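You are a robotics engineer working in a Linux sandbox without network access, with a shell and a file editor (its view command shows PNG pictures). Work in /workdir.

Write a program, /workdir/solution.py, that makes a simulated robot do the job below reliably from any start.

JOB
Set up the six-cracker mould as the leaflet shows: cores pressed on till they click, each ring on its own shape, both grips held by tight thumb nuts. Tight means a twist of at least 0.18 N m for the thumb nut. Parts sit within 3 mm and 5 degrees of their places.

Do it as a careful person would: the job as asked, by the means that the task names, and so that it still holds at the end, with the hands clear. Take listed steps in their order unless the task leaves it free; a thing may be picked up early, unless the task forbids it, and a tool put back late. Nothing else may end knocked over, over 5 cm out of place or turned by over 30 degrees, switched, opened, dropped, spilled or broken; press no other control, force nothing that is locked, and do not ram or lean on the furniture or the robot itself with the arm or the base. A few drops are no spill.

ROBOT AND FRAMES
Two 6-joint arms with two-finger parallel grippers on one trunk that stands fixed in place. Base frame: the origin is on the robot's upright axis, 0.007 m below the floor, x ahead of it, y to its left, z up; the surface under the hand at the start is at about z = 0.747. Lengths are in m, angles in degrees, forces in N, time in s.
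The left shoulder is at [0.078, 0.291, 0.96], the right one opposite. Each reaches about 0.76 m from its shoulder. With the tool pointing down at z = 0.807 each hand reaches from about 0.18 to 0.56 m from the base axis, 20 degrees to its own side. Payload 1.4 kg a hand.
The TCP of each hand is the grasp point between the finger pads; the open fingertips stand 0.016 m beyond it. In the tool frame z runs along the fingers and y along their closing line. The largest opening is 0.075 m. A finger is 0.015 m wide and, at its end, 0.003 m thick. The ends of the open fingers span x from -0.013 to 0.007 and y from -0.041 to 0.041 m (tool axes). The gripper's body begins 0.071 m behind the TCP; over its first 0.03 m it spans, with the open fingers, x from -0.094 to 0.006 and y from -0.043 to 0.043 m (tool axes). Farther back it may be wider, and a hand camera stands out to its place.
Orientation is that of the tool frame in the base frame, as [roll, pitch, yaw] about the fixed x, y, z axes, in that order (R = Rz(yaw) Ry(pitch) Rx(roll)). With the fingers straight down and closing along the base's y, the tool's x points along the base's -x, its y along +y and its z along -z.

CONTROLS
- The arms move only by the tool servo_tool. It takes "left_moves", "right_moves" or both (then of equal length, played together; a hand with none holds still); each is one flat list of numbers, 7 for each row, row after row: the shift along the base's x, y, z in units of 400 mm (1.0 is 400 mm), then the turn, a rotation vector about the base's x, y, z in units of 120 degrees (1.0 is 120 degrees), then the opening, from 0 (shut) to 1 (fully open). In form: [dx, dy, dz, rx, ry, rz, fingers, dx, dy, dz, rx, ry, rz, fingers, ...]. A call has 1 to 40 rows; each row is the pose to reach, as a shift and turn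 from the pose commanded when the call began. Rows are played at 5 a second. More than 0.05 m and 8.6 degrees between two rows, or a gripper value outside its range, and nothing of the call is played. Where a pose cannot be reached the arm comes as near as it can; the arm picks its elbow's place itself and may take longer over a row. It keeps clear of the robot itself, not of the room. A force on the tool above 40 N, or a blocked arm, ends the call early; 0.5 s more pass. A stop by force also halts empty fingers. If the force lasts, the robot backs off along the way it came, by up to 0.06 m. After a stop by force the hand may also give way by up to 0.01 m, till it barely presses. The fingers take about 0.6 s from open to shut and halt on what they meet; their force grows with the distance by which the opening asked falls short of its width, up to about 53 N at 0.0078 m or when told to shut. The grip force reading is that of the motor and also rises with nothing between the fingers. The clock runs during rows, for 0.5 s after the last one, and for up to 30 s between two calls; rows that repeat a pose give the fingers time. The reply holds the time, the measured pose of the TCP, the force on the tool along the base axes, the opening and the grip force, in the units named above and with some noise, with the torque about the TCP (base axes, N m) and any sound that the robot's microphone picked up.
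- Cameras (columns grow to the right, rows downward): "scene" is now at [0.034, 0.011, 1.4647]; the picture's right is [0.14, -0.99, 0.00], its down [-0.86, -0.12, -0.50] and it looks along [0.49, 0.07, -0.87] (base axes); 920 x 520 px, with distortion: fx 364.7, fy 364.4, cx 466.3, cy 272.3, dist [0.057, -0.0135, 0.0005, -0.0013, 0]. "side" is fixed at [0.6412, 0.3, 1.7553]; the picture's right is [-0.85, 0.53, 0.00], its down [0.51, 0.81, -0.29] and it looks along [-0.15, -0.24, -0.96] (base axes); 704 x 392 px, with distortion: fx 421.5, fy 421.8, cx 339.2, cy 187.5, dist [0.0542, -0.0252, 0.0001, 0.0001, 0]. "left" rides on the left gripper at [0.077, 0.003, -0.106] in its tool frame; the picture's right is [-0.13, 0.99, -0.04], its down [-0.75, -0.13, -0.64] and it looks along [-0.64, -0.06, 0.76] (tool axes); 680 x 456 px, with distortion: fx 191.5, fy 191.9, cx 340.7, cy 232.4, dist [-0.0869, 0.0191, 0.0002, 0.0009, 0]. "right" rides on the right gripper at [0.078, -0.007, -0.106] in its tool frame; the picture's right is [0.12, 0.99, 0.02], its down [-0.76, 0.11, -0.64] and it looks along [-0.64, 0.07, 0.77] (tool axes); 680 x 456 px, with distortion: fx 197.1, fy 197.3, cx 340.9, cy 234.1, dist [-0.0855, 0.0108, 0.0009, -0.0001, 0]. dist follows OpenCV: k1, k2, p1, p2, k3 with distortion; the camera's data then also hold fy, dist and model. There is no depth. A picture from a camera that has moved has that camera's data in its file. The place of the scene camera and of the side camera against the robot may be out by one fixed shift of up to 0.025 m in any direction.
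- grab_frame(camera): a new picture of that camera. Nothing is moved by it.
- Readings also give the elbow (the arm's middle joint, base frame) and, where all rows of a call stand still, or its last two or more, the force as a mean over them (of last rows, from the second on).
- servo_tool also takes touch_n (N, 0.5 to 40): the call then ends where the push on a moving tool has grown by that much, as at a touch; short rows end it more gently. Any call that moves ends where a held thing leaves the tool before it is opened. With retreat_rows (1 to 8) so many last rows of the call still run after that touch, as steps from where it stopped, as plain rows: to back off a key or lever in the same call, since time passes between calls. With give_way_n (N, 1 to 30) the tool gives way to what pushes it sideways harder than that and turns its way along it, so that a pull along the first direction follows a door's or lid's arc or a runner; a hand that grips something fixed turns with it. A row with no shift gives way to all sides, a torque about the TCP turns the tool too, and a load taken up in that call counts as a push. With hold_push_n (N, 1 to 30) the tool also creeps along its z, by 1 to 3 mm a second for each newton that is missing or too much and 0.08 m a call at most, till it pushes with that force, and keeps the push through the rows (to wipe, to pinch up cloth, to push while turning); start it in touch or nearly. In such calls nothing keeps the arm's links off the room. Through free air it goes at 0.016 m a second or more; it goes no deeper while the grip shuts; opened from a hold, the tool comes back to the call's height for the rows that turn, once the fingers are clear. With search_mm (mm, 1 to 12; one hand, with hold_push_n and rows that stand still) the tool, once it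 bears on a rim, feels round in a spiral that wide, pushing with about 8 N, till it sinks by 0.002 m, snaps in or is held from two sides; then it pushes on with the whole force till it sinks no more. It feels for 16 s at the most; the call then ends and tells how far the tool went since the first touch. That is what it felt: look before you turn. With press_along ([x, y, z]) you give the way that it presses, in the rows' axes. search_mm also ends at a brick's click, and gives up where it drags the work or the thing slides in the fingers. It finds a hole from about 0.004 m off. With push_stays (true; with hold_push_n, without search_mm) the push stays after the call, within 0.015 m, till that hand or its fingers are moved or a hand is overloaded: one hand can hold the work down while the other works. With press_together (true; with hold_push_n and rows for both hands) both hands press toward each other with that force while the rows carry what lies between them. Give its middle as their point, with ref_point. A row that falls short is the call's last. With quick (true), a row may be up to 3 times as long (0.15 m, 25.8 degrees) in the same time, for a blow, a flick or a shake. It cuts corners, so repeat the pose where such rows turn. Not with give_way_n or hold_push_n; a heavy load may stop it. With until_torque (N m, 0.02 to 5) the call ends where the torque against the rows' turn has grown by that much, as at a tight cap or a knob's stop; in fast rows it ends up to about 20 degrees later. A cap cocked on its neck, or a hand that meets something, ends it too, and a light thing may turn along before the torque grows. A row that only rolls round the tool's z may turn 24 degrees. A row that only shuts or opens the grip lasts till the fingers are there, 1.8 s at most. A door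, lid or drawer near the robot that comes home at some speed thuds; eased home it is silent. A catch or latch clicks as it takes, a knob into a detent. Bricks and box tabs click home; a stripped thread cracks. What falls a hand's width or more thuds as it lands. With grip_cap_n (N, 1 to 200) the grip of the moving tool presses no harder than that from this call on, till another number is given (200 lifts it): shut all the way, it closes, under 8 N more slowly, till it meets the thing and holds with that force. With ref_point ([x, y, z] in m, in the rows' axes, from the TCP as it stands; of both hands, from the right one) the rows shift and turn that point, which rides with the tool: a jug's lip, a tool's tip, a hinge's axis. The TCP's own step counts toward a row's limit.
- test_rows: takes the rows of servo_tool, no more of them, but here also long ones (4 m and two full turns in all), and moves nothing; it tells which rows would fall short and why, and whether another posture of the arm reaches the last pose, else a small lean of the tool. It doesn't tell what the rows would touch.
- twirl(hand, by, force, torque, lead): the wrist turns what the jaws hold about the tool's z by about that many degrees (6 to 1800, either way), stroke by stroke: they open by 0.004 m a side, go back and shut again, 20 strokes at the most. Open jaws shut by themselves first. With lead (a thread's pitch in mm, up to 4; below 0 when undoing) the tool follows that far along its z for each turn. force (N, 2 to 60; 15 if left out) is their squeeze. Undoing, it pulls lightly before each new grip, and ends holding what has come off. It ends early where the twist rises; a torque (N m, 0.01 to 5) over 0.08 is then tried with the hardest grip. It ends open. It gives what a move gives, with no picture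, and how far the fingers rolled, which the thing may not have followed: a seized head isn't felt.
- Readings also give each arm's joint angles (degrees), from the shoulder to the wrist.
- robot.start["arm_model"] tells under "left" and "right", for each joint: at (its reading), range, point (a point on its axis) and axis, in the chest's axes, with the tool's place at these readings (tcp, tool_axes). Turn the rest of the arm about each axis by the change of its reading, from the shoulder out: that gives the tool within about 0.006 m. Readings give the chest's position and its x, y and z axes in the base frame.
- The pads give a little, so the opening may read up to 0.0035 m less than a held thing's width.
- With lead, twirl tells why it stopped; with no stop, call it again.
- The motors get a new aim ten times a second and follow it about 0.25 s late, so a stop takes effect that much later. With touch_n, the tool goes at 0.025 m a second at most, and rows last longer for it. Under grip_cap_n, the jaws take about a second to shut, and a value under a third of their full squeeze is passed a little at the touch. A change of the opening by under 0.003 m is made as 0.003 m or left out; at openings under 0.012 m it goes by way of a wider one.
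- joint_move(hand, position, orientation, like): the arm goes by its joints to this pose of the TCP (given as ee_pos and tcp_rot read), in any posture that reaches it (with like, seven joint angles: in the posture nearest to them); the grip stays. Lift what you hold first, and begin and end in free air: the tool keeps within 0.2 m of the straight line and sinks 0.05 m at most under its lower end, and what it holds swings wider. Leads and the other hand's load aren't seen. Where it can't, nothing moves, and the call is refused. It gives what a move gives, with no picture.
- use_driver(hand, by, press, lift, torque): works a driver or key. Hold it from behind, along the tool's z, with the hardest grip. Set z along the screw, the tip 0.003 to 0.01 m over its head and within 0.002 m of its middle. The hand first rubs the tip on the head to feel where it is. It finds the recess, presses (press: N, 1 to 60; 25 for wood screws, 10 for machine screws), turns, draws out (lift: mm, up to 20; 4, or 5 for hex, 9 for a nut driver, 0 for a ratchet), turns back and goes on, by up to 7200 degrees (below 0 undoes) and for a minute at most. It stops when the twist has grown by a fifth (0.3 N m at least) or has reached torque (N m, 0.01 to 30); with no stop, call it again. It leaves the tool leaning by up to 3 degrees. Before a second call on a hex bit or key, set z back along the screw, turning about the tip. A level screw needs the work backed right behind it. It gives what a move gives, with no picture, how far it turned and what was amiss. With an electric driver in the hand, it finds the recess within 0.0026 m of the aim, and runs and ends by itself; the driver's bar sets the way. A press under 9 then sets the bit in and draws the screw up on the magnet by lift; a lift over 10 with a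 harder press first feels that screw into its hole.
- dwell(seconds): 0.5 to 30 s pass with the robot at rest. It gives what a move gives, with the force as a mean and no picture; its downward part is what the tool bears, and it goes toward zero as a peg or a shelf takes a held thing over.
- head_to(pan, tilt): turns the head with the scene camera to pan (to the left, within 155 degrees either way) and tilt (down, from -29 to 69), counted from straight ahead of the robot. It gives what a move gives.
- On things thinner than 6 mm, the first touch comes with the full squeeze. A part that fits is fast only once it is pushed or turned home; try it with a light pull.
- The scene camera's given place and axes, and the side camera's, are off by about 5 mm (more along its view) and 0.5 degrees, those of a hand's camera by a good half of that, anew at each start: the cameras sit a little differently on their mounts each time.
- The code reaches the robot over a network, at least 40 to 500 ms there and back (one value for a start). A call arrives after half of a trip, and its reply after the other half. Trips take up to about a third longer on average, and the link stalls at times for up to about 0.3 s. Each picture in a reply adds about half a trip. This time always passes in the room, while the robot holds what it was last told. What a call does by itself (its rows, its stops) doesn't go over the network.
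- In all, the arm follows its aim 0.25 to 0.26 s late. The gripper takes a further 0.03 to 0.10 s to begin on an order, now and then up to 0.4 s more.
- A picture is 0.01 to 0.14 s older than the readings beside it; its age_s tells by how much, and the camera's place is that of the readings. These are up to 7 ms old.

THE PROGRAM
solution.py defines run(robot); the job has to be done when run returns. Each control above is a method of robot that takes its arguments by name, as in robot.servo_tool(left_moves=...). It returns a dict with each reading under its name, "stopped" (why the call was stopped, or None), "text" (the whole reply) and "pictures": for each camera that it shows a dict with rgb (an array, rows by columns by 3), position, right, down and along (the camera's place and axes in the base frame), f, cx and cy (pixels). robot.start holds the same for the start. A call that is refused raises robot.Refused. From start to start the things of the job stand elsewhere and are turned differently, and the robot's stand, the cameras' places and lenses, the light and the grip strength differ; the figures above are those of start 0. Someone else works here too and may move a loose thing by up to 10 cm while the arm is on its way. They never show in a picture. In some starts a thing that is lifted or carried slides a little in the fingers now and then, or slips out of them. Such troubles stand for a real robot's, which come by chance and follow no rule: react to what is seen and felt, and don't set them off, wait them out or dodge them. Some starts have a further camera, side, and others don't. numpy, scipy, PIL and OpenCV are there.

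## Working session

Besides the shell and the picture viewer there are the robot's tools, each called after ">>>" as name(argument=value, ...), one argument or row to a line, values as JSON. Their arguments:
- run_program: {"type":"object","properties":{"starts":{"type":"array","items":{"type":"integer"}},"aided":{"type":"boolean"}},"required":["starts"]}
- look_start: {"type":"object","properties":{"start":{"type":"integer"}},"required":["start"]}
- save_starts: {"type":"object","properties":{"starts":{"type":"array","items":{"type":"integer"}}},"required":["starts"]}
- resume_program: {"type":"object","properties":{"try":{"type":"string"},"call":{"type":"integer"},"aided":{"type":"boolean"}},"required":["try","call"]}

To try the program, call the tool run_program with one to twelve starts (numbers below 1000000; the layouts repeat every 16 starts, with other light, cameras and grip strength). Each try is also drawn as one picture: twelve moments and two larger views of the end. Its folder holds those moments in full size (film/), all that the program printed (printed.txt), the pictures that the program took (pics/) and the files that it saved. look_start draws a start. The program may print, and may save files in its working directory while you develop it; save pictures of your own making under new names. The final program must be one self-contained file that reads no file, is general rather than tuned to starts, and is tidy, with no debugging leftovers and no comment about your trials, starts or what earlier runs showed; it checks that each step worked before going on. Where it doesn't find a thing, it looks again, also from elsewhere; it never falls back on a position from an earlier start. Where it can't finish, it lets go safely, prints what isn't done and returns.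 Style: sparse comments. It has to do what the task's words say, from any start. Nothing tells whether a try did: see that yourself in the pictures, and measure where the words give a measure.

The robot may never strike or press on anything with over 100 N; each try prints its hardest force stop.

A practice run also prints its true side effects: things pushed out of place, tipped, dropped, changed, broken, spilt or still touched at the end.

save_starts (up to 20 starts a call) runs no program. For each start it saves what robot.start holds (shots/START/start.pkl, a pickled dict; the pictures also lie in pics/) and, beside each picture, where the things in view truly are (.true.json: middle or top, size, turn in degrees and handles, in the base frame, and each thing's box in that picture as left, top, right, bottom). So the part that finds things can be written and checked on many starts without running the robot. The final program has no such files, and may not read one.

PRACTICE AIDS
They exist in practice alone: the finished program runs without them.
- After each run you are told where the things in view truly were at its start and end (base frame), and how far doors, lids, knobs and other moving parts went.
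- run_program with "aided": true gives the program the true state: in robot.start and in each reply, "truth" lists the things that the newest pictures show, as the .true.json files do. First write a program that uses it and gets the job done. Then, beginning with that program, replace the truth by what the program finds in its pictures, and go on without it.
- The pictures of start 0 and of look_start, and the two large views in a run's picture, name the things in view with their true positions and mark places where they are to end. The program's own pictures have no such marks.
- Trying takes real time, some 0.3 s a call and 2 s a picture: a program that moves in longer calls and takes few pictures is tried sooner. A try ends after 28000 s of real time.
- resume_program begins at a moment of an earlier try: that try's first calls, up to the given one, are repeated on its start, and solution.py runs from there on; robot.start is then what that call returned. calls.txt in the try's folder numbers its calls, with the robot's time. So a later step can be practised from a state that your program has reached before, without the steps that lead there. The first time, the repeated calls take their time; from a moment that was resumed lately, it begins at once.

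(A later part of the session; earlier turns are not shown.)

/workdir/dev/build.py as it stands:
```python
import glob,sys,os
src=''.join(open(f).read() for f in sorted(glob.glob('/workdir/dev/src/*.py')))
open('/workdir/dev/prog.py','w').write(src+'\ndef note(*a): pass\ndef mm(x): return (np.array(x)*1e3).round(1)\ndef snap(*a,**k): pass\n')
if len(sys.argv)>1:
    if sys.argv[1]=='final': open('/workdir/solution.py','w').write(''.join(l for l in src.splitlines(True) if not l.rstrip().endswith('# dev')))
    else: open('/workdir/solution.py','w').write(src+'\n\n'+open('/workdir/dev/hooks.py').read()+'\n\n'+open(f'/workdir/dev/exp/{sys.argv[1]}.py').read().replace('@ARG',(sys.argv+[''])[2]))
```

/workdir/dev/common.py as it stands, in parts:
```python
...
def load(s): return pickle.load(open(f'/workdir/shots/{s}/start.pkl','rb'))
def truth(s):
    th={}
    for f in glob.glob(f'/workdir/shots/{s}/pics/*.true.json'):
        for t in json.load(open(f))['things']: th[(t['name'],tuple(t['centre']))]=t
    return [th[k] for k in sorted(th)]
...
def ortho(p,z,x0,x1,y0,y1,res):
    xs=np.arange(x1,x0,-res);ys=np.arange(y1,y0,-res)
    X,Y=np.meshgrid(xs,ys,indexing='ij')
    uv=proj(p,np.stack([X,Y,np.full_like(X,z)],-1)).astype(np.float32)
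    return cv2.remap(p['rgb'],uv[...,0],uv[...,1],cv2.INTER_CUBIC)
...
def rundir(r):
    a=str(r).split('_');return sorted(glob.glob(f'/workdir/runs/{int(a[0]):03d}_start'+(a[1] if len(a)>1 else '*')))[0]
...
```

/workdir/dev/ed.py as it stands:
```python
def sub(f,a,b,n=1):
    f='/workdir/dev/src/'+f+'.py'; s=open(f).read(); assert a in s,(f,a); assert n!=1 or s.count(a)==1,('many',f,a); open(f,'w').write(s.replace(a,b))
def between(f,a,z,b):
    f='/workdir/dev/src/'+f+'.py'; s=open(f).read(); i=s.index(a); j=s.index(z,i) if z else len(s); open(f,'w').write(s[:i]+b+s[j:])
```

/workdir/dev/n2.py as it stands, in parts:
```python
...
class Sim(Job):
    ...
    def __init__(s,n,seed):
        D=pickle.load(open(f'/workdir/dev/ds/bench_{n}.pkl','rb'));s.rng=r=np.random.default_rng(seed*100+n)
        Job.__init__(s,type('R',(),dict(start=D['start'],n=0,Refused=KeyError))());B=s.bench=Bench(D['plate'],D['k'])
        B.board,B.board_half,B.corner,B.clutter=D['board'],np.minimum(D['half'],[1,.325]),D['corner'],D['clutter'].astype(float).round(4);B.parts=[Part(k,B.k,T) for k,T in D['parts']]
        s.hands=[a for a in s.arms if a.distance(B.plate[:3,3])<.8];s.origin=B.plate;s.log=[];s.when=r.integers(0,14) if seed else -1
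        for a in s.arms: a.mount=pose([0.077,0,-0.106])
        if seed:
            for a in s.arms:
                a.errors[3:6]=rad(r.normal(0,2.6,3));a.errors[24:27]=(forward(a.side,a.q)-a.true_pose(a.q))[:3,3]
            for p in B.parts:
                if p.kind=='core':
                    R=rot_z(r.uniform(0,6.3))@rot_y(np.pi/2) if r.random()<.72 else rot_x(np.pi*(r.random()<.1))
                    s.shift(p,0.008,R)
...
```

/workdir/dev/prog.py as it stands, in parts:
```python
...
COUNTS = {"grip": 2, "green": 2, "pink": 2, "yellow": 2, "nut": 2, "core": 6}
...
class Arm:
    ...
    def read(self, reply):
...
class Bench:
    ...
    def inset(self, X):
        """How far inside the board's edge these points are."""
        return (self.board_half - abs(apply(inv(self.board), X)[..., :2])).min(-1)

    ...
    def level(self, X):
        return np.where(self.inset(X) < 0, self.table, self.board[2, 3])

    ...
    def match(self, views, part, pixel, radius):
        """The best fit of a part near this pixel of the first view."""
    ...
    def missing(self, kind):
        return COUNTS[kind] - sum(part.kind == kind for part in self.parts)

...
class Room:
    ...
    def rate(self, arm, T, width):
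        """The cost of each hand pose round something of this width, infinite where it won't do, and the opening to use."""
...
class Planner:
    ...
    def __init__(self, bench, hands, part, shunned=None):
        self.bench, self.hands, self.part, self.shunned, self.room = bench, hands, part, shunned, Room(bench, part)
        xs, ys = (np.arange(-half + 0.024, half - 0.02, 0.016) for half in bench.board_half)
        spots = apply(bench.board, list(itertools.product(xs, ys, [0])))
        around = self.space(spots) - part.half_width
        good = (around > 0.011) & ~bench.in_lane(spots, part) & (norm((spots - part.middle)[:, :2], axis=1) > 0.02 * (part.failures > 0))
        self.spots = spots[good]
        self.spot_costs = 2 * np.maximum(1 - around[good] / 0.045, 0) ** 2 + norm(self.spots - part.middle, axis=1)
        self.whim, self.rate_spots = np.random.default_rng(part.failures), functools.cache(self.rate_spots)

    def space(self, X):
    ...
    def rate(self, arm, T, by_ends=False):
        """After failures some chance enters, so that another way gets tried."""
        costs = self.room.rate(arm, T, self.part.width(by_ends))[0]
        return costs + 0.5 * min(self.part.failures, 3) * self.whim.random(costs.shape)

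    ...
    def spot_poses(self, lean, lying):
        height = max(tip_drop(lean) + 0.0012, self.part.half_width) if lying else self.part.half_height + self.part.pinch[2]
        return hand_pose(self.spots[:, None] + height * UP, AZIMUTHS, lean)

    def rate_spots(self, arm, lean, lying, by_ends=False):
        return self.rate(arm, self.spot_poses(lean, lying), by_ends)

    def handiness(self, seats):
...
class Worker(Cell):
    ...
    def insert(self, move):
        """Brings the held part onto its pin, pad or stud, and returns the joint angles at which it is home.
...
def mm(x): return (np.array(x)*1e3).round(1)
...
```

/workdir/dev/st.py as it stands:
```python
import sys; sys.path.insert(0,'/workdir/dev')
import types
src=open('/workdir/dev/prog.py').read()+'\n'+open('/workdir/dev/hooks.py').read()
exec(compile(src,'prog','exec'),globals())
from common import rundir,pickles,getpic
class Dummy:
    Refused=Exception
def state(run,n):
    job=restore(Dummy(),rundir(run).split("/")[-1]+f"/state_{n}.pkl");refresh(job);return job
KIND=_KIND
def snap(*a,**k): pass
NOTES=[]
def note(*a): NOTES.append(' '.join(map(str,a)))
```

View /workdir/dev/t.png

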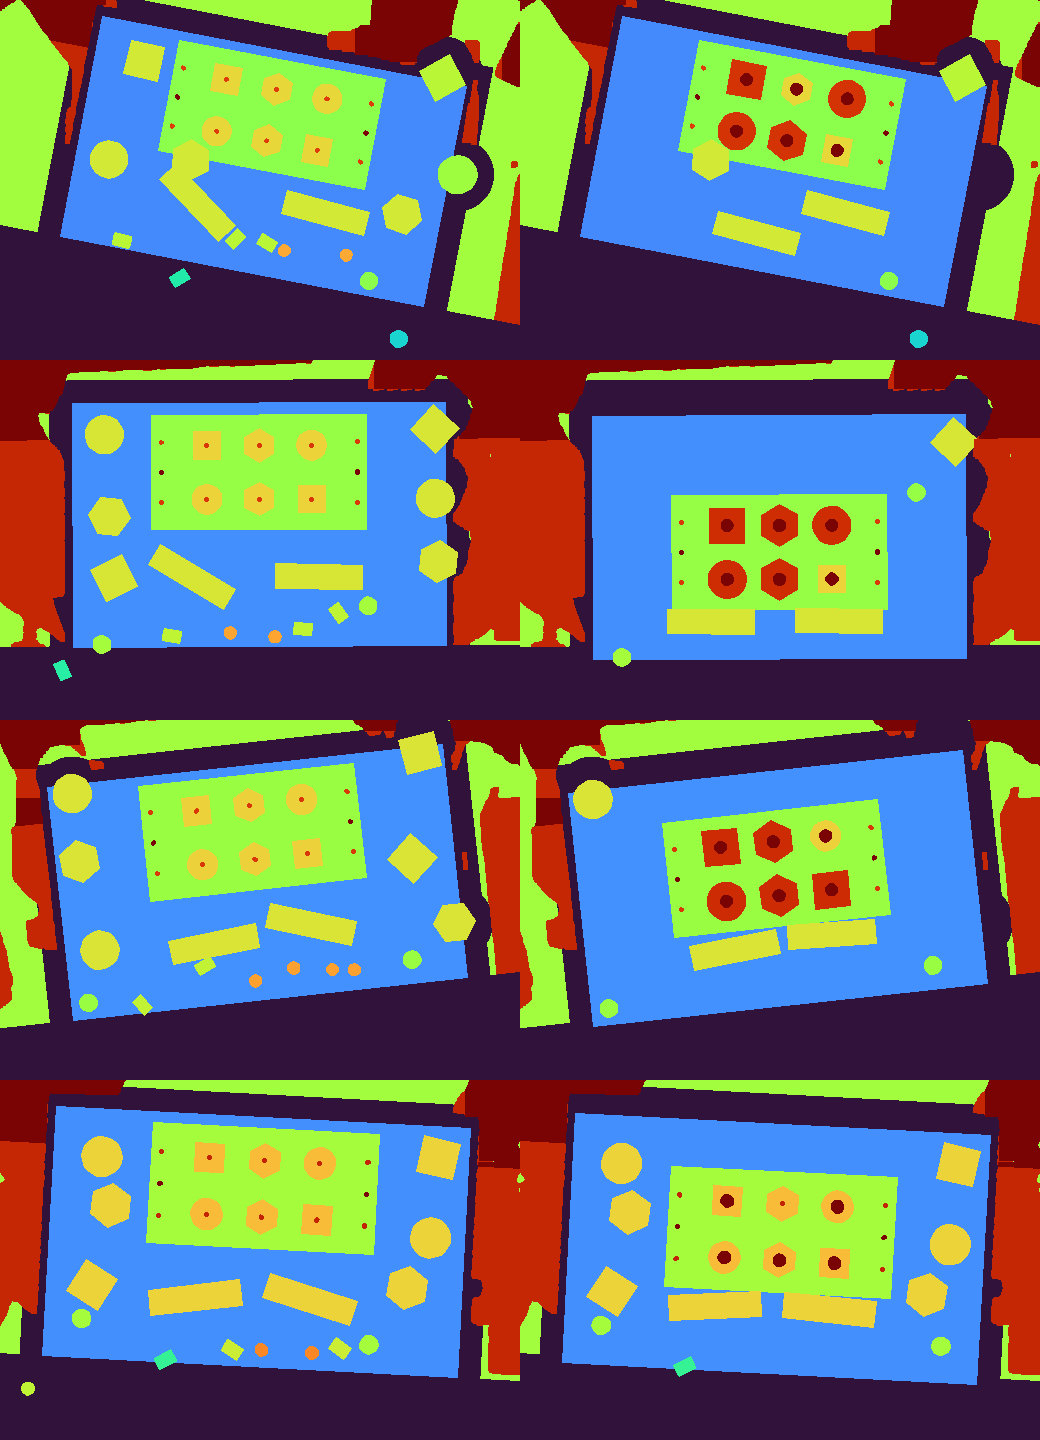

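```bash
cd /workdir && cat dev/n1.py; cat dev/list.py; python3 dev/list.py 4 | head -50; cat dev/common.py | head -60
```

```text
# benches from the saved starts -> dev/ds/bench_N.pkl (plain data)
from st import *
import common,pickle,os
for s in map(int,sys.argv[1:]):
  try:
    S=common.load(s);T=[t for t in common.truth(s) if t['name'] in KIND];g=[t for t in T if t['name']=='wooden grip'][0];k=max(g['size'])/.13
    class R:
        start=S
        def grab_frame(self,camera): return S
    c=Cell(R());c.park=lambda a:None;snap=note=lambda *a,**k:None
    v=c.overview();z=g['centre'][2]+.012*k;f=find_plate(v,z,k,.15)
    lev=pose(f.T[:3,3],rot_z(yaw_of(f.T)));B=Bench(Fit([v],pad_tops(k),lev,[.03]*3+[1e-4,1e-4,.1],reaches=(2,2)).T,k)
    for _ in range(2):
        B.learn_colours([v]);B.find_board(v);B.parts=[];B.survey(v)
    d=np.zeros(3)
    for _ in range(3): d=np.median([min((np.array(t['centre'])-p.middle for t in T if KIND[t['name']]==p.kind),key=lambda e:norm(e-d)) for p in B.parts],0)
    v.T=shifted(v.T,d);B2=Bench(shifted(B.plate,d),k);B2.board,B2.board_half=shifted(B.board,d),B.board_half
    B2.parts=[Part(p.kind,k,shifted(p.T,d)) for p in B.parts];n=len(B2.parts)
    for t in T:
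        if all(norm(p.middle-t['centre'])>.012 for p in B2.parts) and B2.missing(KIND[t['name']]):
            B2.parts.append(Part(KIND[t['name']],k,pose(t['centre'],rot_z(rad(t['yaw']))@rot_y(np.pi/2*(t['tilt']>60)))))
    B2.map_clutter(v)
    pickle.dump(dict(k=k,plate=B2.plate,board=B2.board,half=B2.board_half,corner=B2.corner,clutter=B2.clutter.astype(np.float32),parts=[(p.kind,p.T) for p in B2.parts],start={a:b for a,b in S.items() if a!='pictures'}),open(f'/workdir/dev/ds/bench_{s}.pkl','wb'))
    print(s,n,len(B2.parts),mm(d).round(),mm(B2.board_half).round(),'brink',sum(B2.on_brink(p) for p in B2.parts),'lying',sum(p.lying for p in B2.parts),flush=True)
  except Exception as e: print(s,'ERR',repr(e))
import json,pickle,glob,sys
import numpy as np
for s in map(int,sys.argv[1:]):
    th={}
    for f in glob.glob(f'shots/{s}/pics/*.true.json'):
        for t in json.load(open(f))['things']:
            th[(t['name'],tuple(t['centre']))]=t
    d=pickle.load(open(f'shots/{s}/start.pkl','rb'))
    print('---',s,list(d['pictures']),d['left_ee_pos'],d['right_ee_pos'],d['head pan, tilt'])
    for k in sorted(th):
        t=th[k]; print('  ',t['name'],t['centre'],t['size'],t['yaw'],t['tilt'],t['foot_top_z'],{a:b for a,b in t.items() if a not in('name','centre','size','yaw','tilt','foot_top_z','box')} or '')
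--- 4 ['scene', 'right', 'left', 'side'] [0.2959, 0.1512, 0.9779] [0.2655, -0.0675, 1.0175] [-1.9, 60.8]
   mould core [0.291, 0.192, 0.756] [0.018, 0.018, 0.026] 122.0 90 [0.747, 0.765] 
   mould core [0.323, -0.055, 0.765] [0.018, 0.018, 0.026] 61.0 90 [0.754, 0.776] 
   mould core [0.331, 0.036, 0.77] [0.018, 0.018, 0.026] -178.0 0 [0.757, 0.782] 
   mould core [0.341, 0.06, 0.765] [0.018, 0.018, 0.026] 150.0 90 [0.754, 0.776] 
   mould core [0.347, 0.109, 0.765] [0.018, 0.018, 0.026] 48.0 90 [0.754, 0.776] 
   mould core [0.347, 0.277, 0.765] [0.018, 0.018, 0.026] -12.0 90 [0.754, 0.776] 
   round ring [0.439, -0.221, 0.764] [0.056, 0.056, 0.02] -111.0 16 [0.746, 0.782] 
   round ring [0.467, 0.299, 0.767] [0.056, 0.056, 0.02] -84.0 0 [0.757, 0.776] 
   six-sided ring [0.381, -0.139, 0.767] [0.053, 0.062, 0.02] -138.0 0 [0.757, 0.776] 
   six-sided ring [0.548, 0.28, 0.767] [0.053, 0.062, 0.02] -96.0 0 [0.757, 0.776] 
   square ring [0.589, -0.201, 0.765] [0.051, 0.051, 0.02] -151.0 14 [0.747, 0.783] 
   square ring [0.615, 0.246, 0.767] [0.051, 0.051, 0.02] 77.0 0 [0.757, 0.776] 
   thumb nut [0.283, -0.089, 0.764] [0.026, 0.026, 0.015] -142.0 0 [0.757, 0.772] 
   thumb nut [0.39, 0.327, 0.764] [0.026, 0.026, 0.015] -62.0 0 [0.757, 0.772] 
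   wooden grip [0.387, -0.026, 0.767] [0.128, 0.036, 0.02] -105.0 0 [0.757, 0.776] 
   wooden grip [0.405, 0.166, 0.767] [0.128, 0.036, 0.02] 43.0 0 [0.757, 0.776] 
import pickle,json,glob,numpy as np,cv2
np.set_printoptions(precision=4,suppress=True,linewidth=160)
def load(s): return pickle.load(open(f'/workdir/shots/{s}/start.pkl','rb'))
def truth(s):
    th={}
    for f in glob.glob(f'/workdir/shots/{s}/pics/*.true.json'):
        for t in json.load(open(f))['things']: th[(t['name'],tuple(t['centre']))]=t
    return [th[k] for k in sorted(th)]
def proj(p,X):
    R=np.array([p['right'],p['down'],p['along']]);c=(X-np.array(p['position']))@R.T
    x=c[...,0]/c[...,2];y=c[...,1]/c[...,2];k1,k2,p1,p2,k3=p['dist'];r=x*x+y*y;g=1+k1*r+k2*r*r+k3*r**3
    return np.stack([p['f']*(x*g+2*p1*x*y+p2*(r+2*x*x))+p['cx'],p['fy']*(y*g+p1*(r+2*y*y)+2*p2*x*y)+p['cy']],-1)
def ortho(p,z,x0,x1,y0,y1,res):
    xs=np.arange(x1,x0,-res);ys=np.arange(y1,y0,-res)
    X,Y=np.meshgrid(xs,ys,indexing='ij')
    uv=proj(p,np.stack([X,Y,np.full_like(X,z)],-1)).astype(np.float32)
    return cv2.remap(p['rgb'],uv[...,0],uv[...,1],cv2.INTER_CUBIC)
import os
def rundir(r):
    a=str(r).split('_');return sorted(glob.glob(f'/workdir/runs/{int(a[0]):03d}_start'+(a[1] if len(a)>1 else '*')))[0]
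def picmap(r):
    run=rundir(r);fs=[f for f in sorted(glob.glob(run+'/pics/*.png'),key=lambda f:int(os.path.basename(f).split('_')[0])) if not os.path.basename(f).startswith('000')]
    ns=[int(l.split()[0]) for l in open(run+'/calls.txt') if 'grab_frame' in l]
    return dict(zip(ns[len(ns)-len(fs):],fs))
def getpic(r,n):
    f=rundir(r)+f'/kept/{n}.pkl'
    if os.path.exists(f):
        p=pickle.load(open(f,'rb'));p['rgb']=cv2.imdecode(p['rgb'],1);return p
    f=picmap(r)[int(n)];p=json.load(open(f[:-4]+'.json'));p['rgb']=cv2.imread(f)[...,::-1].copy()
    for k in('position','right','down','along','dist'): p[k]=np.array(p[k],float)
    p['cam']=f[:-4].split('_')[-1]
    return p
def pickles(f):
    out=[]
    with open(f,'rb') as h:
        while True:
            try: out.append(pickle.load(h))
            except EOFError: return out
```

```bash
cd /workdir && cat > dev/n3.py <<'E'
# ortho pictures of starts with clutter overlay
from st import *
import common,pickle
ims=[]
for s in map(int,sys.argv[1:]):
    S=common.load(s);D=pickle.load(open(f'/workdir/dev/ds/bench_{s}.pkl','rb'));c=D['board'][:3,3]
    row=[]
    for cam in ('scene','side'):
        if cam in S['pictures']: im=common.ortho(S['pictures'][cam],c[2],c[0]-.22,c[0]+.32,c[1]-.45,c[1]+.45,.0015)[:360,:600,::-1]
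        else: im=np.zeros((360,600,3),np.uint8)
        im=np.ascontiguousarray(im);cv2.putText(im,str(s),(5,20),0,.7,(0,0,255),2);row.append(im)
    ims.append(np.hstack(row))
cv2.imwrite('/workdir/dev/t.png',np.vstack(ims))
E
python3 dev/n3.py 4 5 7 13
```

```text
(no output)
```

View /workdir/dev/t.png

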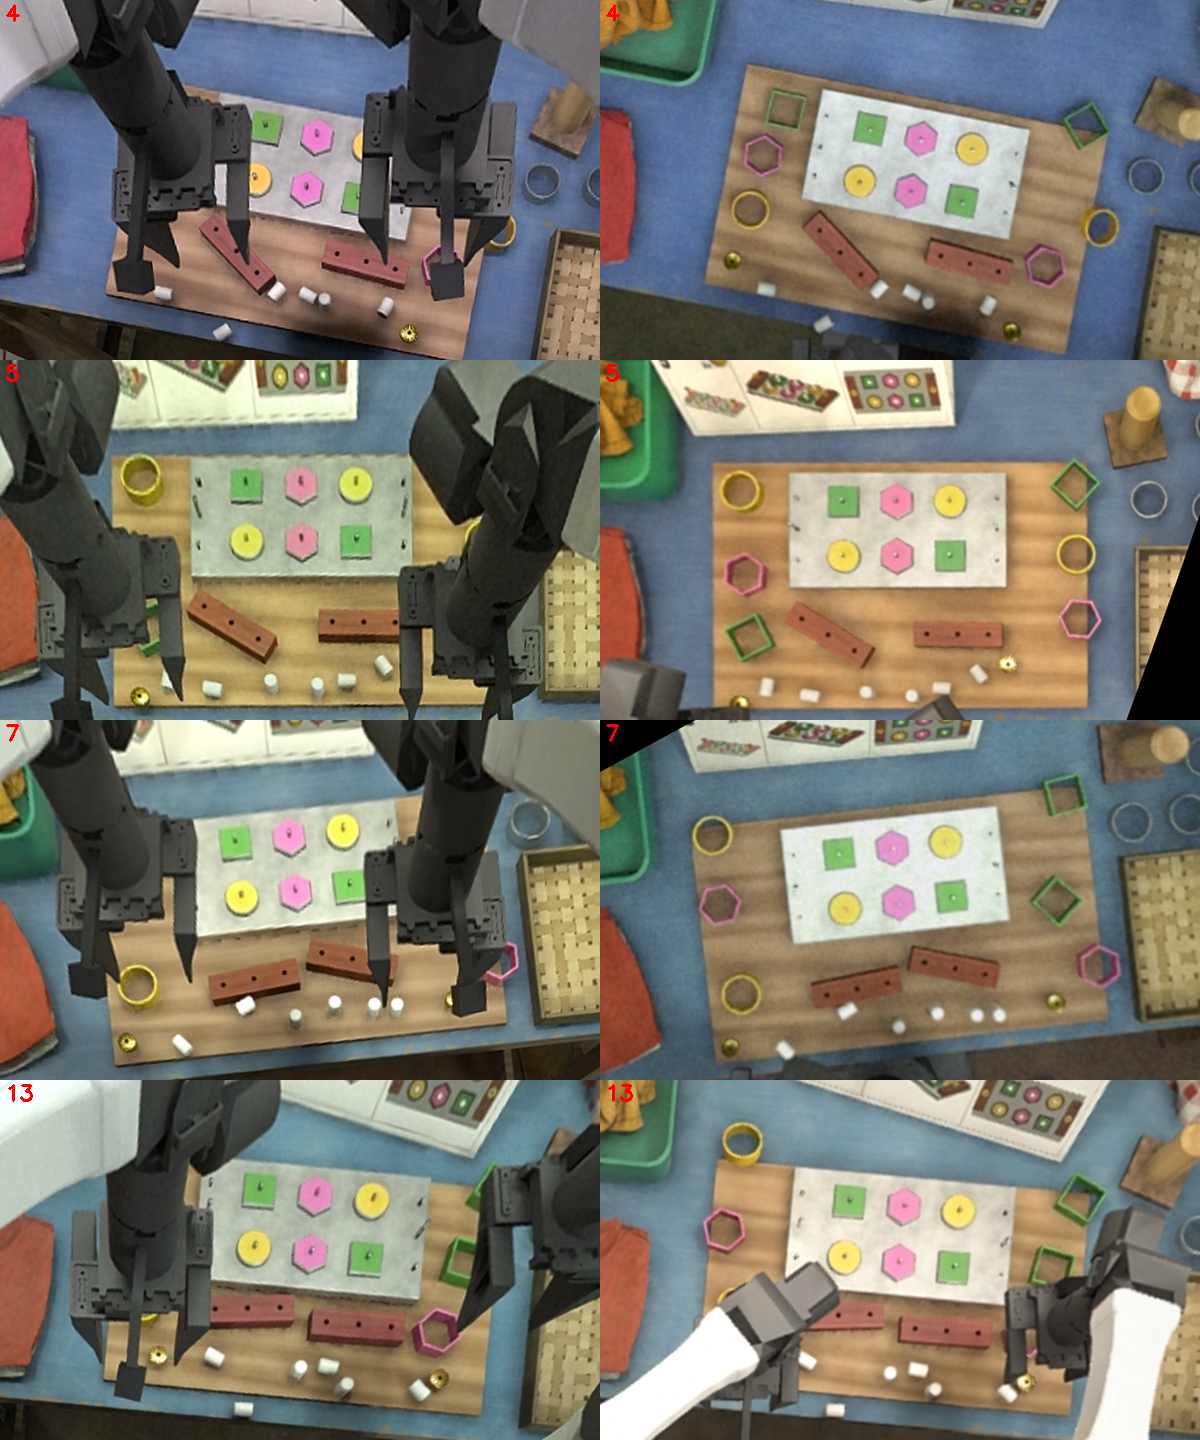

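```bash
cd /workdir && for d in runs/02[789]_* runs/03*; do s=${d##*start}; echo -n "$d L$((s%16)) $(ls $d | grep state_ | sed 's/state_//;s/.pkl//' | sort -n | head -1); "; done; df -h /workdir | tail -1
```

```text
runs/027_start0 L0 59; runs/028_start0 L0 ; runs/029_start0 L0 59; runs/029_start13 L13 60; runs/029_start16 L0 66; runs/029_start18 L2 47; runs/029_start19 L3 59; runs/029_start20 L4 59; runs/029_start21 L5 59; runs/029_start29 L13 60; runs/030_start0 L0 ; runs/030_start18 L2 ; runs/031_start1 L1 59; runs/031_start11 L11 60; runs/031_start12 L12 60; runs/031_start2 L2 37; runs/031_start4 L4 59; runs/031_start5 L5 59; runs/031_start6 L6 59; runs/031_start8 L8 60; runs/032_start0 L0 ; runs/032_start1 L1 ; runs/033_start33 L1 59; runs/033_start34 L2 37; runs/033_start35 L3 59; runs/033_start37 L5 59; runs/033_start40 L8 60; runs/033_start43 L11 59; runs/033_start46 L14 59; runs/033_start47 L15 59; /dev/vda        252G   12G   70G  14% /
```

```bash
cd /workdir && cat > dev/n1b.py <<'E'
# benches from first real state of runs -> dev/ds/bench_RUN.pkl
from st import *
import pickle,glob,os
for r in sys.argv[1:]:
    d=rundir(r);n=min(int(f.split('_')[-1][:-4]) for f in glob.glob(d+'/state_*.pkl'));j=state(r,n);B=j.bench;S=pickle.load(open(d+'/log.pkl','rb'))[3];s=int(r.split('_')[1])
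    miss={k:B.missing(k) for k in COUNTS if B.missing(k)}
    pickle.dump(dict(k=B.k,plate=B.plate,board=B.board,half=B.board_half,corner=B.corner,clutter=B.clutter.astype(np.float32),parts=[(p.kind,p.T) for p in B.parts],start=S,errors=[a.errors for a in j.arms]),open(f'/workdir/dev/ds/bench_{100+s}.pkl','wb'))
    print(r,100+s,'L',s%16,miss,mm(B.board_half))
E
python3 dev/n1b.py 29_0 29_13 29_16 29_18 29_19 29_20 29_21 29_29 31_1 31_11 31_12 31_2 31_4 31_5 31_6 31_8 33_33 33_34 33_35 33_37 33_40 33_43 33_46 33_47
python3 - <<'E'
s=open('/workdir/dev/n2.py').read()
s=s.replace("        if seed:\n            for a in s.arms:\n","        for a,e in zip(s.arms,D.get('errors',[])): a.errors=e.copy()\n        if seed:\n            for a in s.arms if 'errors' not in D else []:\n",1)
open('/workdir/dev/n2.py','w').write(s)
E
cat > dev/sim.sh <<'E'
# sim.sh "benches" "seeds"
export OMP_NUM_THREADS=1; cd /workdir; A=(); B=(); i=0
for s in $2; do for b in $1; do if ((i++%2)); then A+=($b:$s); else B+=($b:$s); fi; done; done
python3 dev/n2.py ${A[@]} > /tmp/a.txt 2>&1 & python3 dev/n2.py ${B[@]} > /tmp/b.txt 2>&1; wait; cat /tmp/a.txt /tmp/b.txt | sort -n > /tmp/sim.txt
E
bash dev/sim.sh "100 113 116 118 119 120 121 129 101 111 112 102 104 105 106 108 133 134 135 137 140 143 146 147" 0; cat /tmp/sim.txt
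```

```text
29_0 100 L 0 {} [165.5 287.2]
29_13 113 L 13 {} [166.4 281.9]
29_16 116 L 0 {} [165.7 286.9]
29_18 118 L 2 {} [181.6 279.8]
29_19 119 L 3 {} [174.7 303.9]
29_20 120 L 4 {} [167.2 276.6]
29_21 121 L 5 {} [182.3 279.9]
29_29 129 L 13 {} [166.7 280.8]
31_1 101 L 1 {} [187.9 283.3]
31_11 111 L 11 {} [158.6 288.3]
31_12 112 L 12 {} [167.  285.5]
31_2 102 L 2 {} [183.1 318.7]
31_4 104 L 4 {} [167.1 278. ]
31_5 105 L 5 {} [181.3 278.7]
31_6 106 L 6 {} [177.1 305.2]
31_8 108 L 8 {} [166.1 301.7]
33_33 133 L 1 {} [187.2 283.8]
33_34 134 L 2 {} [182.7 318. ]
33_35 135 L 3 {} [175.2 304.2]
33_37 137 L 5 {} [182.8 279.4]
33_40 140 L 8 {} [166.3 300.6]
33_43 143 L 11 {} [159.7 288.1]
33_46 146 L 14 {} [171.2 308.8]
33_47 147 L 15 {} [185.1 318.2]
100:0 ok 14s  c5 c3 c5 c2 c3 c5 c2 y3 t25/154 t15/154
101:0 ok 9s  n2 ce5 c3 c3 c4 slide-100 c2 c2 G3 wall685 slide30 slide-20 t45/126 n2 t25/154 slide80
102:0 FAIL no part for the far left core can be had 7s 4 c5 c2 c3
104:0 FAIL no part for the near right green ring can be had 11s 4 c5 c2 c3 ce5 c2 c2 c3
105:0 ok 10s  n2 n2 c3 c2 c2 ce5 c3 c4 c2 slide-120 c3 c3 y3 wall701 slide30 slide-25 t25/140 t40/112 slide105
106:0 ok 7s  c2 c3 c2 c2 slide-80 p3 g3 slide30 slide-20 t15/154 t40/112 slide60
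108:0 ok 9s  c2 ce5 c2 n2 c3 c2 ce6 c2 slide-90 c2 G9@50 p3 y5 slide30 slide-60 t15/154 t40/112 slide110
111:0 ok 7s  c5 slide-85 c3 c2 p3 y3 wall687 g3 slide30 slide-55 t15/154 t40/112 slide100
112:0 ok 9s  c2 c2 c2 c2 c2 slide-75 g3 g3 y4 slide30 slide-55 t15/154 t40/112 slide90
113:0 ok 8s  c3 ce5 c2 c3 c2 wall688 t25/126 t15/154
116:0 FAIL no part for the near right green ring can be had 16s 4 ce5 c2 c3 c5 c2 c3 c5 c2 y3
118:0 FAIL no part for the far left core can be had 6s 4 c5 c2 c3
119:0 ok 9s  ce5 c2 c2 ce6 c2 slide-30 c2 t15/154 t40/126 slide20
120:0 FAIL no part for the near right green ring can be had 9s 4 c2 c3 ce5 c2 c2
121:0 ok 9s  n2 ce6 c3 ce5 c3 slide-120 c3 c3 c4 y3 wall702 slide30 slide-25 t25/140 t40/112 slide105
129:0 ok 8s  c3 ce5 c2 c3 c2 wall688 t25/126 t15/154
133:0 ok 153s  c2 c5 c2 c3 c4 ce6 slide-100 c2 c3 wall684 slide30 slide-20 t25/154 t45/126 slide80
134:0 ok 6s  c5 c2 c3 t15/154 t15/154
135:0 ok 9s  ce5 c2 c2 ce6 c2 slide-30 c2 t15/154 t40/126 slide20
137:0 ok 8s  n2 c3 c2 c3 c6 slide-120 ce5 c3 c3 y3 wall703 slide30 slide-25 t25/140 t40/112 slide105
140:0 ok 10s  c2 ce5 c2 n2 ce5 c2 c3 ce5 slide-90 c3 c3 g4 p3 y5 slide30 slide-60 t15/154 t40/112 slide110
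146:0 FAIL a green ring is out of reach 7s 4 ce5 c2 c2 c2 c2 c3 slide-110 p4 wall703 wall800 wall800 wall800 wall800dev/sim.sh: line 5:  7583 Killed                     python3 dev/n2.py ${A[@]} > /tmp/a.txt 2>&1
```

```bash
cd /workdir/dev && python3 - <<'E'
from ed import *
sub('g_plan','''        self.whim, self.rate_spots = np.random.default_rng(part.failures), functools.cache(self.rate_spots)
''','''        self.whim, self.rated = np.random.default_rng(part.failures), {}
''')
sub('g_plan','''        return self.rate(arm, self.spot_poses(lean, lying), by_ends)
''','''        key = (arm, lean, lying, by_ends)
        if key not in self.rated:
            self.rated[key] = self.rate(arm, self.spot_poses(lean, lying), by_ends)
        return self.rated[key]
''')
E
cd .. && python3 dev/build.py && OMP_NUM_THREADS=1 python3 dev/n2.py 102:0 104:0 116:0 146:0 v4; free -m
```

```text
102:0 FAIL no part for the far left core can be had 7s 4 c5 c2 c3
MOVE 8 core [205.  395.9 750.9] tilt 0 cost inf False
TROUBLE 8 no part for the far left core can be had ['advance']
MOVE 9 core [205.  395.9 750.9] tilt 0 cost inf False
TROUBLE 9 no part for the far left core can be had ['advance']
104:0 FAIL no part for the near right green ring can be had 12s 4 c5 c2 c3 ce5 c2 c2 c3
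MOVE 15 green [ 585.9 -225.1  763.2] tilt 13 cost inf False
TROUBLE 15 no part for the near right green ring can be had ['advance']
MOVE 16 green [ 585.9 -225.1  763.2] tilt 13 cost inf False
TROUBLE 16 no part for the near right green ring can be had ['advance']
116:0 FAIL no part for the near right green ring can be had 16s 4 ce5 c2 c3 c5 c2 c3 c5 c2 y3
MOVE 15 green [ 569.7 -229.5  759.6] tilt 2 cost inf False
TROUBLE 15 no part for the near right green ring can be had ['advance']
MOVE 16 green [ 569.7 -229.5  759.6] tilt 2 cost inf False
TROUBLE 16 no part for the near right green ring can be had ['advance']
146:0 FAIL a green ring is out of reach 7s 4 ce5 c2 c2 c2 c2 c3 slide-110 p4 wall703 wall800 wall800 wall800 wall800
MOVE 20 green [ 834.4 -101.2  737.3] tilt 11 cost inf False
TROUBLE 20 a green ring is out of reach ['advance', 'free', 'fetch', 'by_wall']
MOVE 21 green [ 834.4 -101.2  737.3] tilt 11 cost inf False
TROUBLE 21 a green ring is out of reach ['advance', 'free', 'fetch', 'by_wall']
               total        used        free      shared  buff/cache   available
Mem:            3984         403        2720          13        1099        3581
Swap:              0           0           0
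```

View /workdir/dev/t.png

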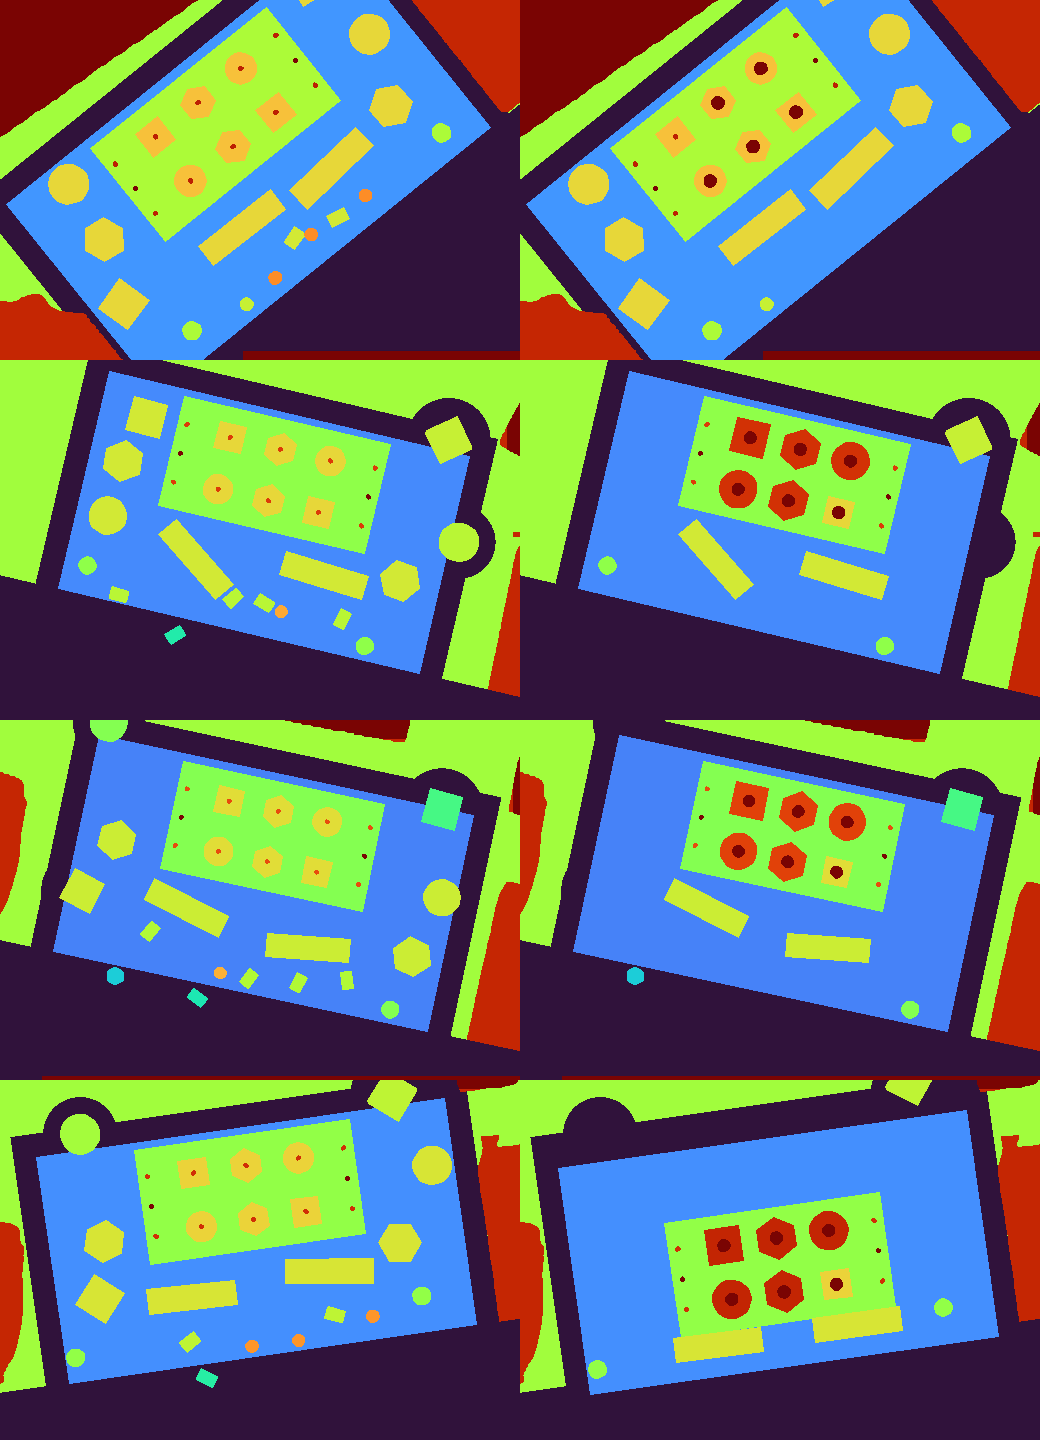

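```bash
cd /workdir && cat > /tmp/q.py <<'E'
import sys;sys.path.insert(0,'/workdir/dev')
import common,numpy as np,glob,os
for L in range(16):
    out=[]
    for s in (L,L+16):
        T=[t for t in common.truth(s) if 'ring' in t['name'] and t['name'] in('round ring','square ring','six-sided ring')]
        d=lambda t:min(np.hypot(t['centre'][0]-.06,t['centre'][1]-y) for y in(.3,-.3))
        out.append(' '.join(f"{t['name'][:3]}{d(t)*1e3:.0f}/{t['tilt']}" for t in sorted(T,key=d)[::-1][:3]))
    print(L,' | '.join(out))
E
python3 /tmp/q.py; python3 dev/list.py 14 30| grep -E "square|---"; python3 dev/n3.py 14 30 2; grep -h "square" runs/033_start46/*.txt | head
```

```text
0 rou643/11 squ516/0 six470/0 | rou643/11 squ516/0 six470/0
1 squ707/0 squ668/0 rou591/0 | squ707/0 squ668/0 rou591/0
2 squ630/0 rou560/0 rou484/0 | squ630/0 rou560/0 rou484/0
3 rou637/0 six542/0 squ529/0 | rou637/0 six542/0 squ529/0
4 squ558/0 squ538/14 six488/0 | squ558/0 squ538/14 six488/0
5 squ704/0 rou689/0 rou601/0 | squ704/0 rou689/0 rou601/0
6 squ677/0 rou636/0 six582/0 | squ677/0 rou636/0 six582/0
7 squ692/0 rou625/0 squ538/0 | squ692/0 rou625/0 squ538/0
8 rou708/0 squ641/0 six635/0 | rou708/0 squ641/0 six635/0
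9 rou624/0 squ617/0 six554/0 | rou624/0 squ617/0 six554/0
10 rou725/0 squ649/0 six588/0 | rou725/0 squ649/0 six588/0
11 squ702/0 rou625/12 six621/0 | squ702/0 rou625/12 six621/0
12 rou683/0 rou622/0 squ583/0 | rou683/0 rou622/0 squ583/0
13 rou692/11 squ601/0 six586/0 | rou691/11 squ601/0 six586/0
14 squ750/13 rou689/11 rou643/0 | squ750/13 rou689/11 rou643/0
15 six708/0 squ707/0 rou608/0 | six708/0 squ707/0 rou608/0
--- 14 ['scene', 'right', 'left', 'side'] [0.3517, 0.2324, 0.9603] [0.2779, -0.4402, 0.9572] [0.4, 56.5]
   square ring [0.506, 0.322, 0.75] [0.053, 0.053, 0.02] 57.0 0 [0.74, 0.76] 
   square ring [0.789, -0.125, 0.75] [0.053, 0.053, 0.02] -34.0 13 [0.732, 0.768] 
--- 30 ['scene', 'right', 'left', 'side'] [0.3037, 0.135, 0.9848] [0.2796, -0.4431, 0.9581] [1.7, 57.8]
   square ring [0.506, 0.322, 0.75] [0.053, 0.053, 0.02] 57.0 0 [0.74, 0.76] 
   square ring [0.789, -0.125, 0.75] [0.053, 0.053, 0.02] -34.0 13 [0.732, 0.768] 
```

View /workdir/dev/t.png

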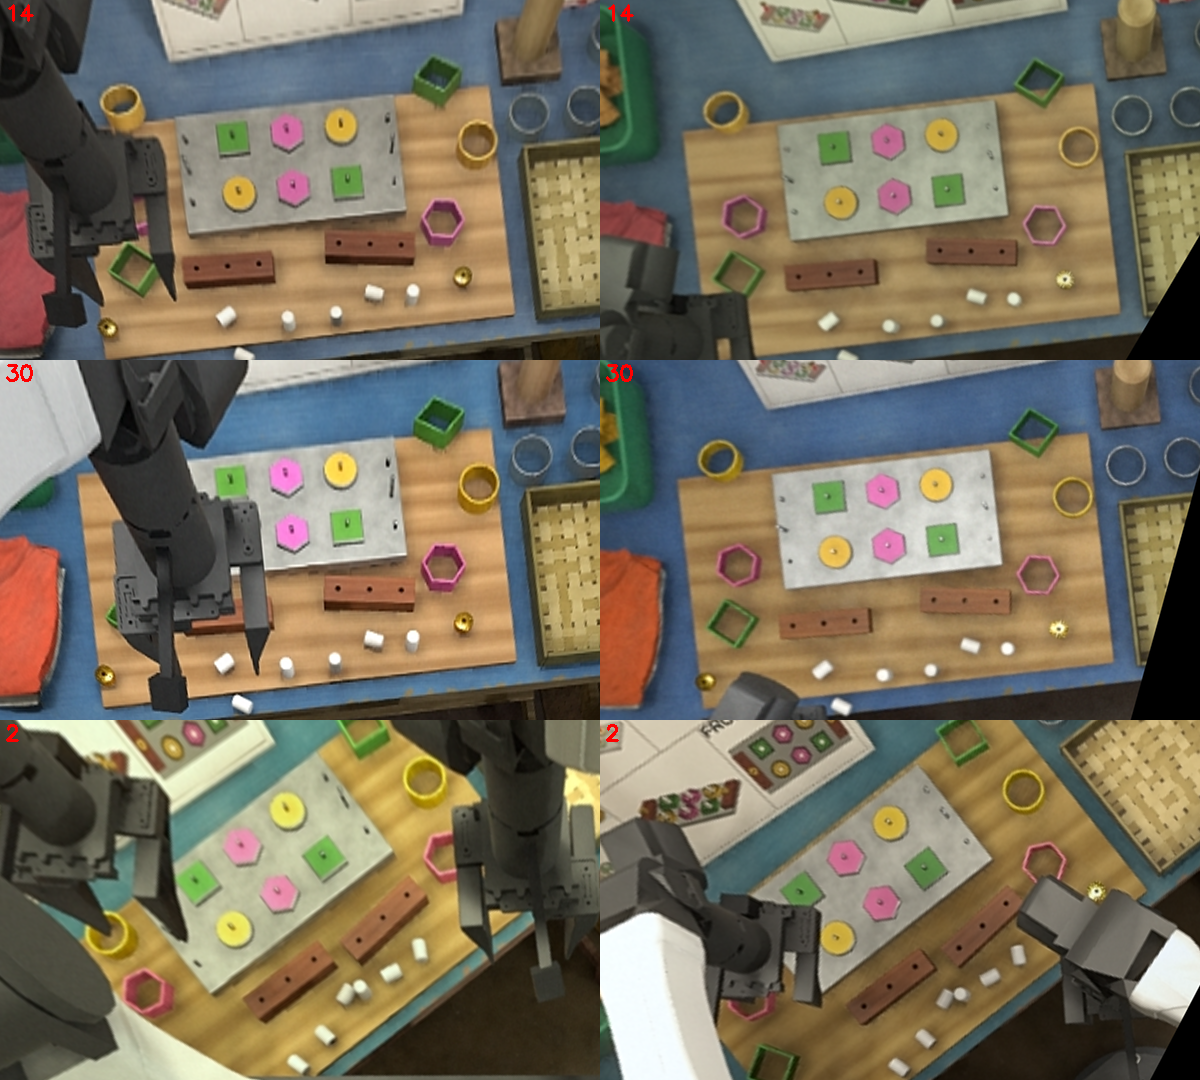

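```bash
cd /workdir && cat > /tmp/q.py <<'E'
import sys;sys.path.insert(0,'/workdir/dev')
from st import *
import glob,re
for r in '33_33 33_34 33_35 33_37 33_40 33_43 33_46 33_47'.split():
    d=rundir(r);n=min(int(f.split('_')[-1][:-4]) for f in glob.glob(d+'/state_*.pkl'));B=state(r,n).bench
    o=[]
    for l in open(d+'/notes.txt'):
        m=re.match(r'MOVE \d+ core \[(.*?)\] tilt (\d+) cost (\S+)',l)
        if m and 60<int(m[2])<120:
            p=np.array(m[1].split(),float)/1e3;o.append(f"{(p[2]-B.level(p)-.009*B.k)*1e3:.1f}{'T'*int(B.inset(p)<0)}:{m[3]}")
    print(r,' '.join(o[:14]))
E
python3 /tmp/q.py; grep -n "def free" -A4 dev/src_v5/g_plan.py; grep -n "def locate" -A14 dev/src_v5/h_cell.py
```

```text
33_33 -0.4:2.1 2.9:1.8 1.1:3.4 1.6:3.1 1.6:3.0 0.9:3.5 -0.4:2.0 0.5:1.9 0.7:1.9 0.9:1.9
33_34 4.2:8.2 1.7:3.0 4.3:8.2 -0.0:3.2 -0.1:7.0 1.5:1.7 -1.7:6.9 -0.0:1.7 4.9:8.5 0.4:2.0
33_35 -0.2T:6.2 -1.8:inf 0.2:inf 0.1:1.9 -0.6:2.0 -0.2:inf -1.4T:inf -0.3:4.1 -1.2T:inf -1.5T:inf -1.8T:inf -1.4T:inf -1.0T:inf -0.5T:inf
33_37 1.6:2.3 2.0:2.7 2.4:2.7 0.2:2.6 0.4:7.3
33_40 1.0T:1.9 0.2T:inf -0.5T:inf 0.8:3.3 0.8:inf 1.4:2.3 0.5:inf 0.6:inf 0.3T:inf -0.1T:inf -0.4T:inf -0.3T:inf 0.7:inf -0.0T:inf
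33_43 5.8:6.9 1.5:2.3 0.6:2.2
33_46 3.9T:2.0 0.5:4.0 -2.7:inf 4.5:3.8 8.4T:inf 9.5T:5.3 8.7T:inf 9.1T:inf 9.4T:5.3
33_47 -0.2:2.3 0.3:2.0 -2.8:inf 1.1:3.2 -2.1:4.9 1.5:2.6 3.8:2.5 1.5:2.7 2.2:7.4 0.3:4.9
44:    def free(self, X, below=0.0):
45-        i, j = np.moveaxis(np.clip((X - self.corner)[..., :2] / MAP_CELL + 0.5, 0, MAP_SIZE - 1).astype(int), -1, 0)
46-        return self.fields[np.searchsorted(self.levels, X[..., 2] - below), i, j]
47-
48-    def clearance(self, T, points):
162:    def locate(self, part, views, radius):
163-        """Fits a loose part to a hand's pictures of it."""
164-        fit = self.bench.match(views, part, views[0].project(part.middle), radius)
165-        for view in views: snap(view, [(part.shape, fit.T if fit else part.T)], f'{part.kind} {fit.merit if fit else 0:.2f}')  # dev
166-        if not fit or fit.merit < 0.26:
167-            self.bench.parts.remove(part)
168-            self.bench.phantoms.append(part.middle)
169-            raise Trouble(f"a {part.kind} is not where it was seen")
170-        note('  locate', part.kind, mm(fit.T[:3, 3] - part.middle), 'tilt %.0f merit %.2f' % (deg(tilt_of(fit.T)), fit.merit))  # dev
171-        part.T, part.verified = fit.T, True
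172-
173-    def inspect(self, core):
174-        """Tells from two sides whether a core stands or lies, and at which end its hole is."""
175-        arm = self.nearest_hand(core.middle)
176-        views = [self.look_at(arm, core.middle, angle_of(core.T[:, 2]) + np.pi / 2 if core.lying else arm.bearing(core.middle) + np.pi / 4)]
```

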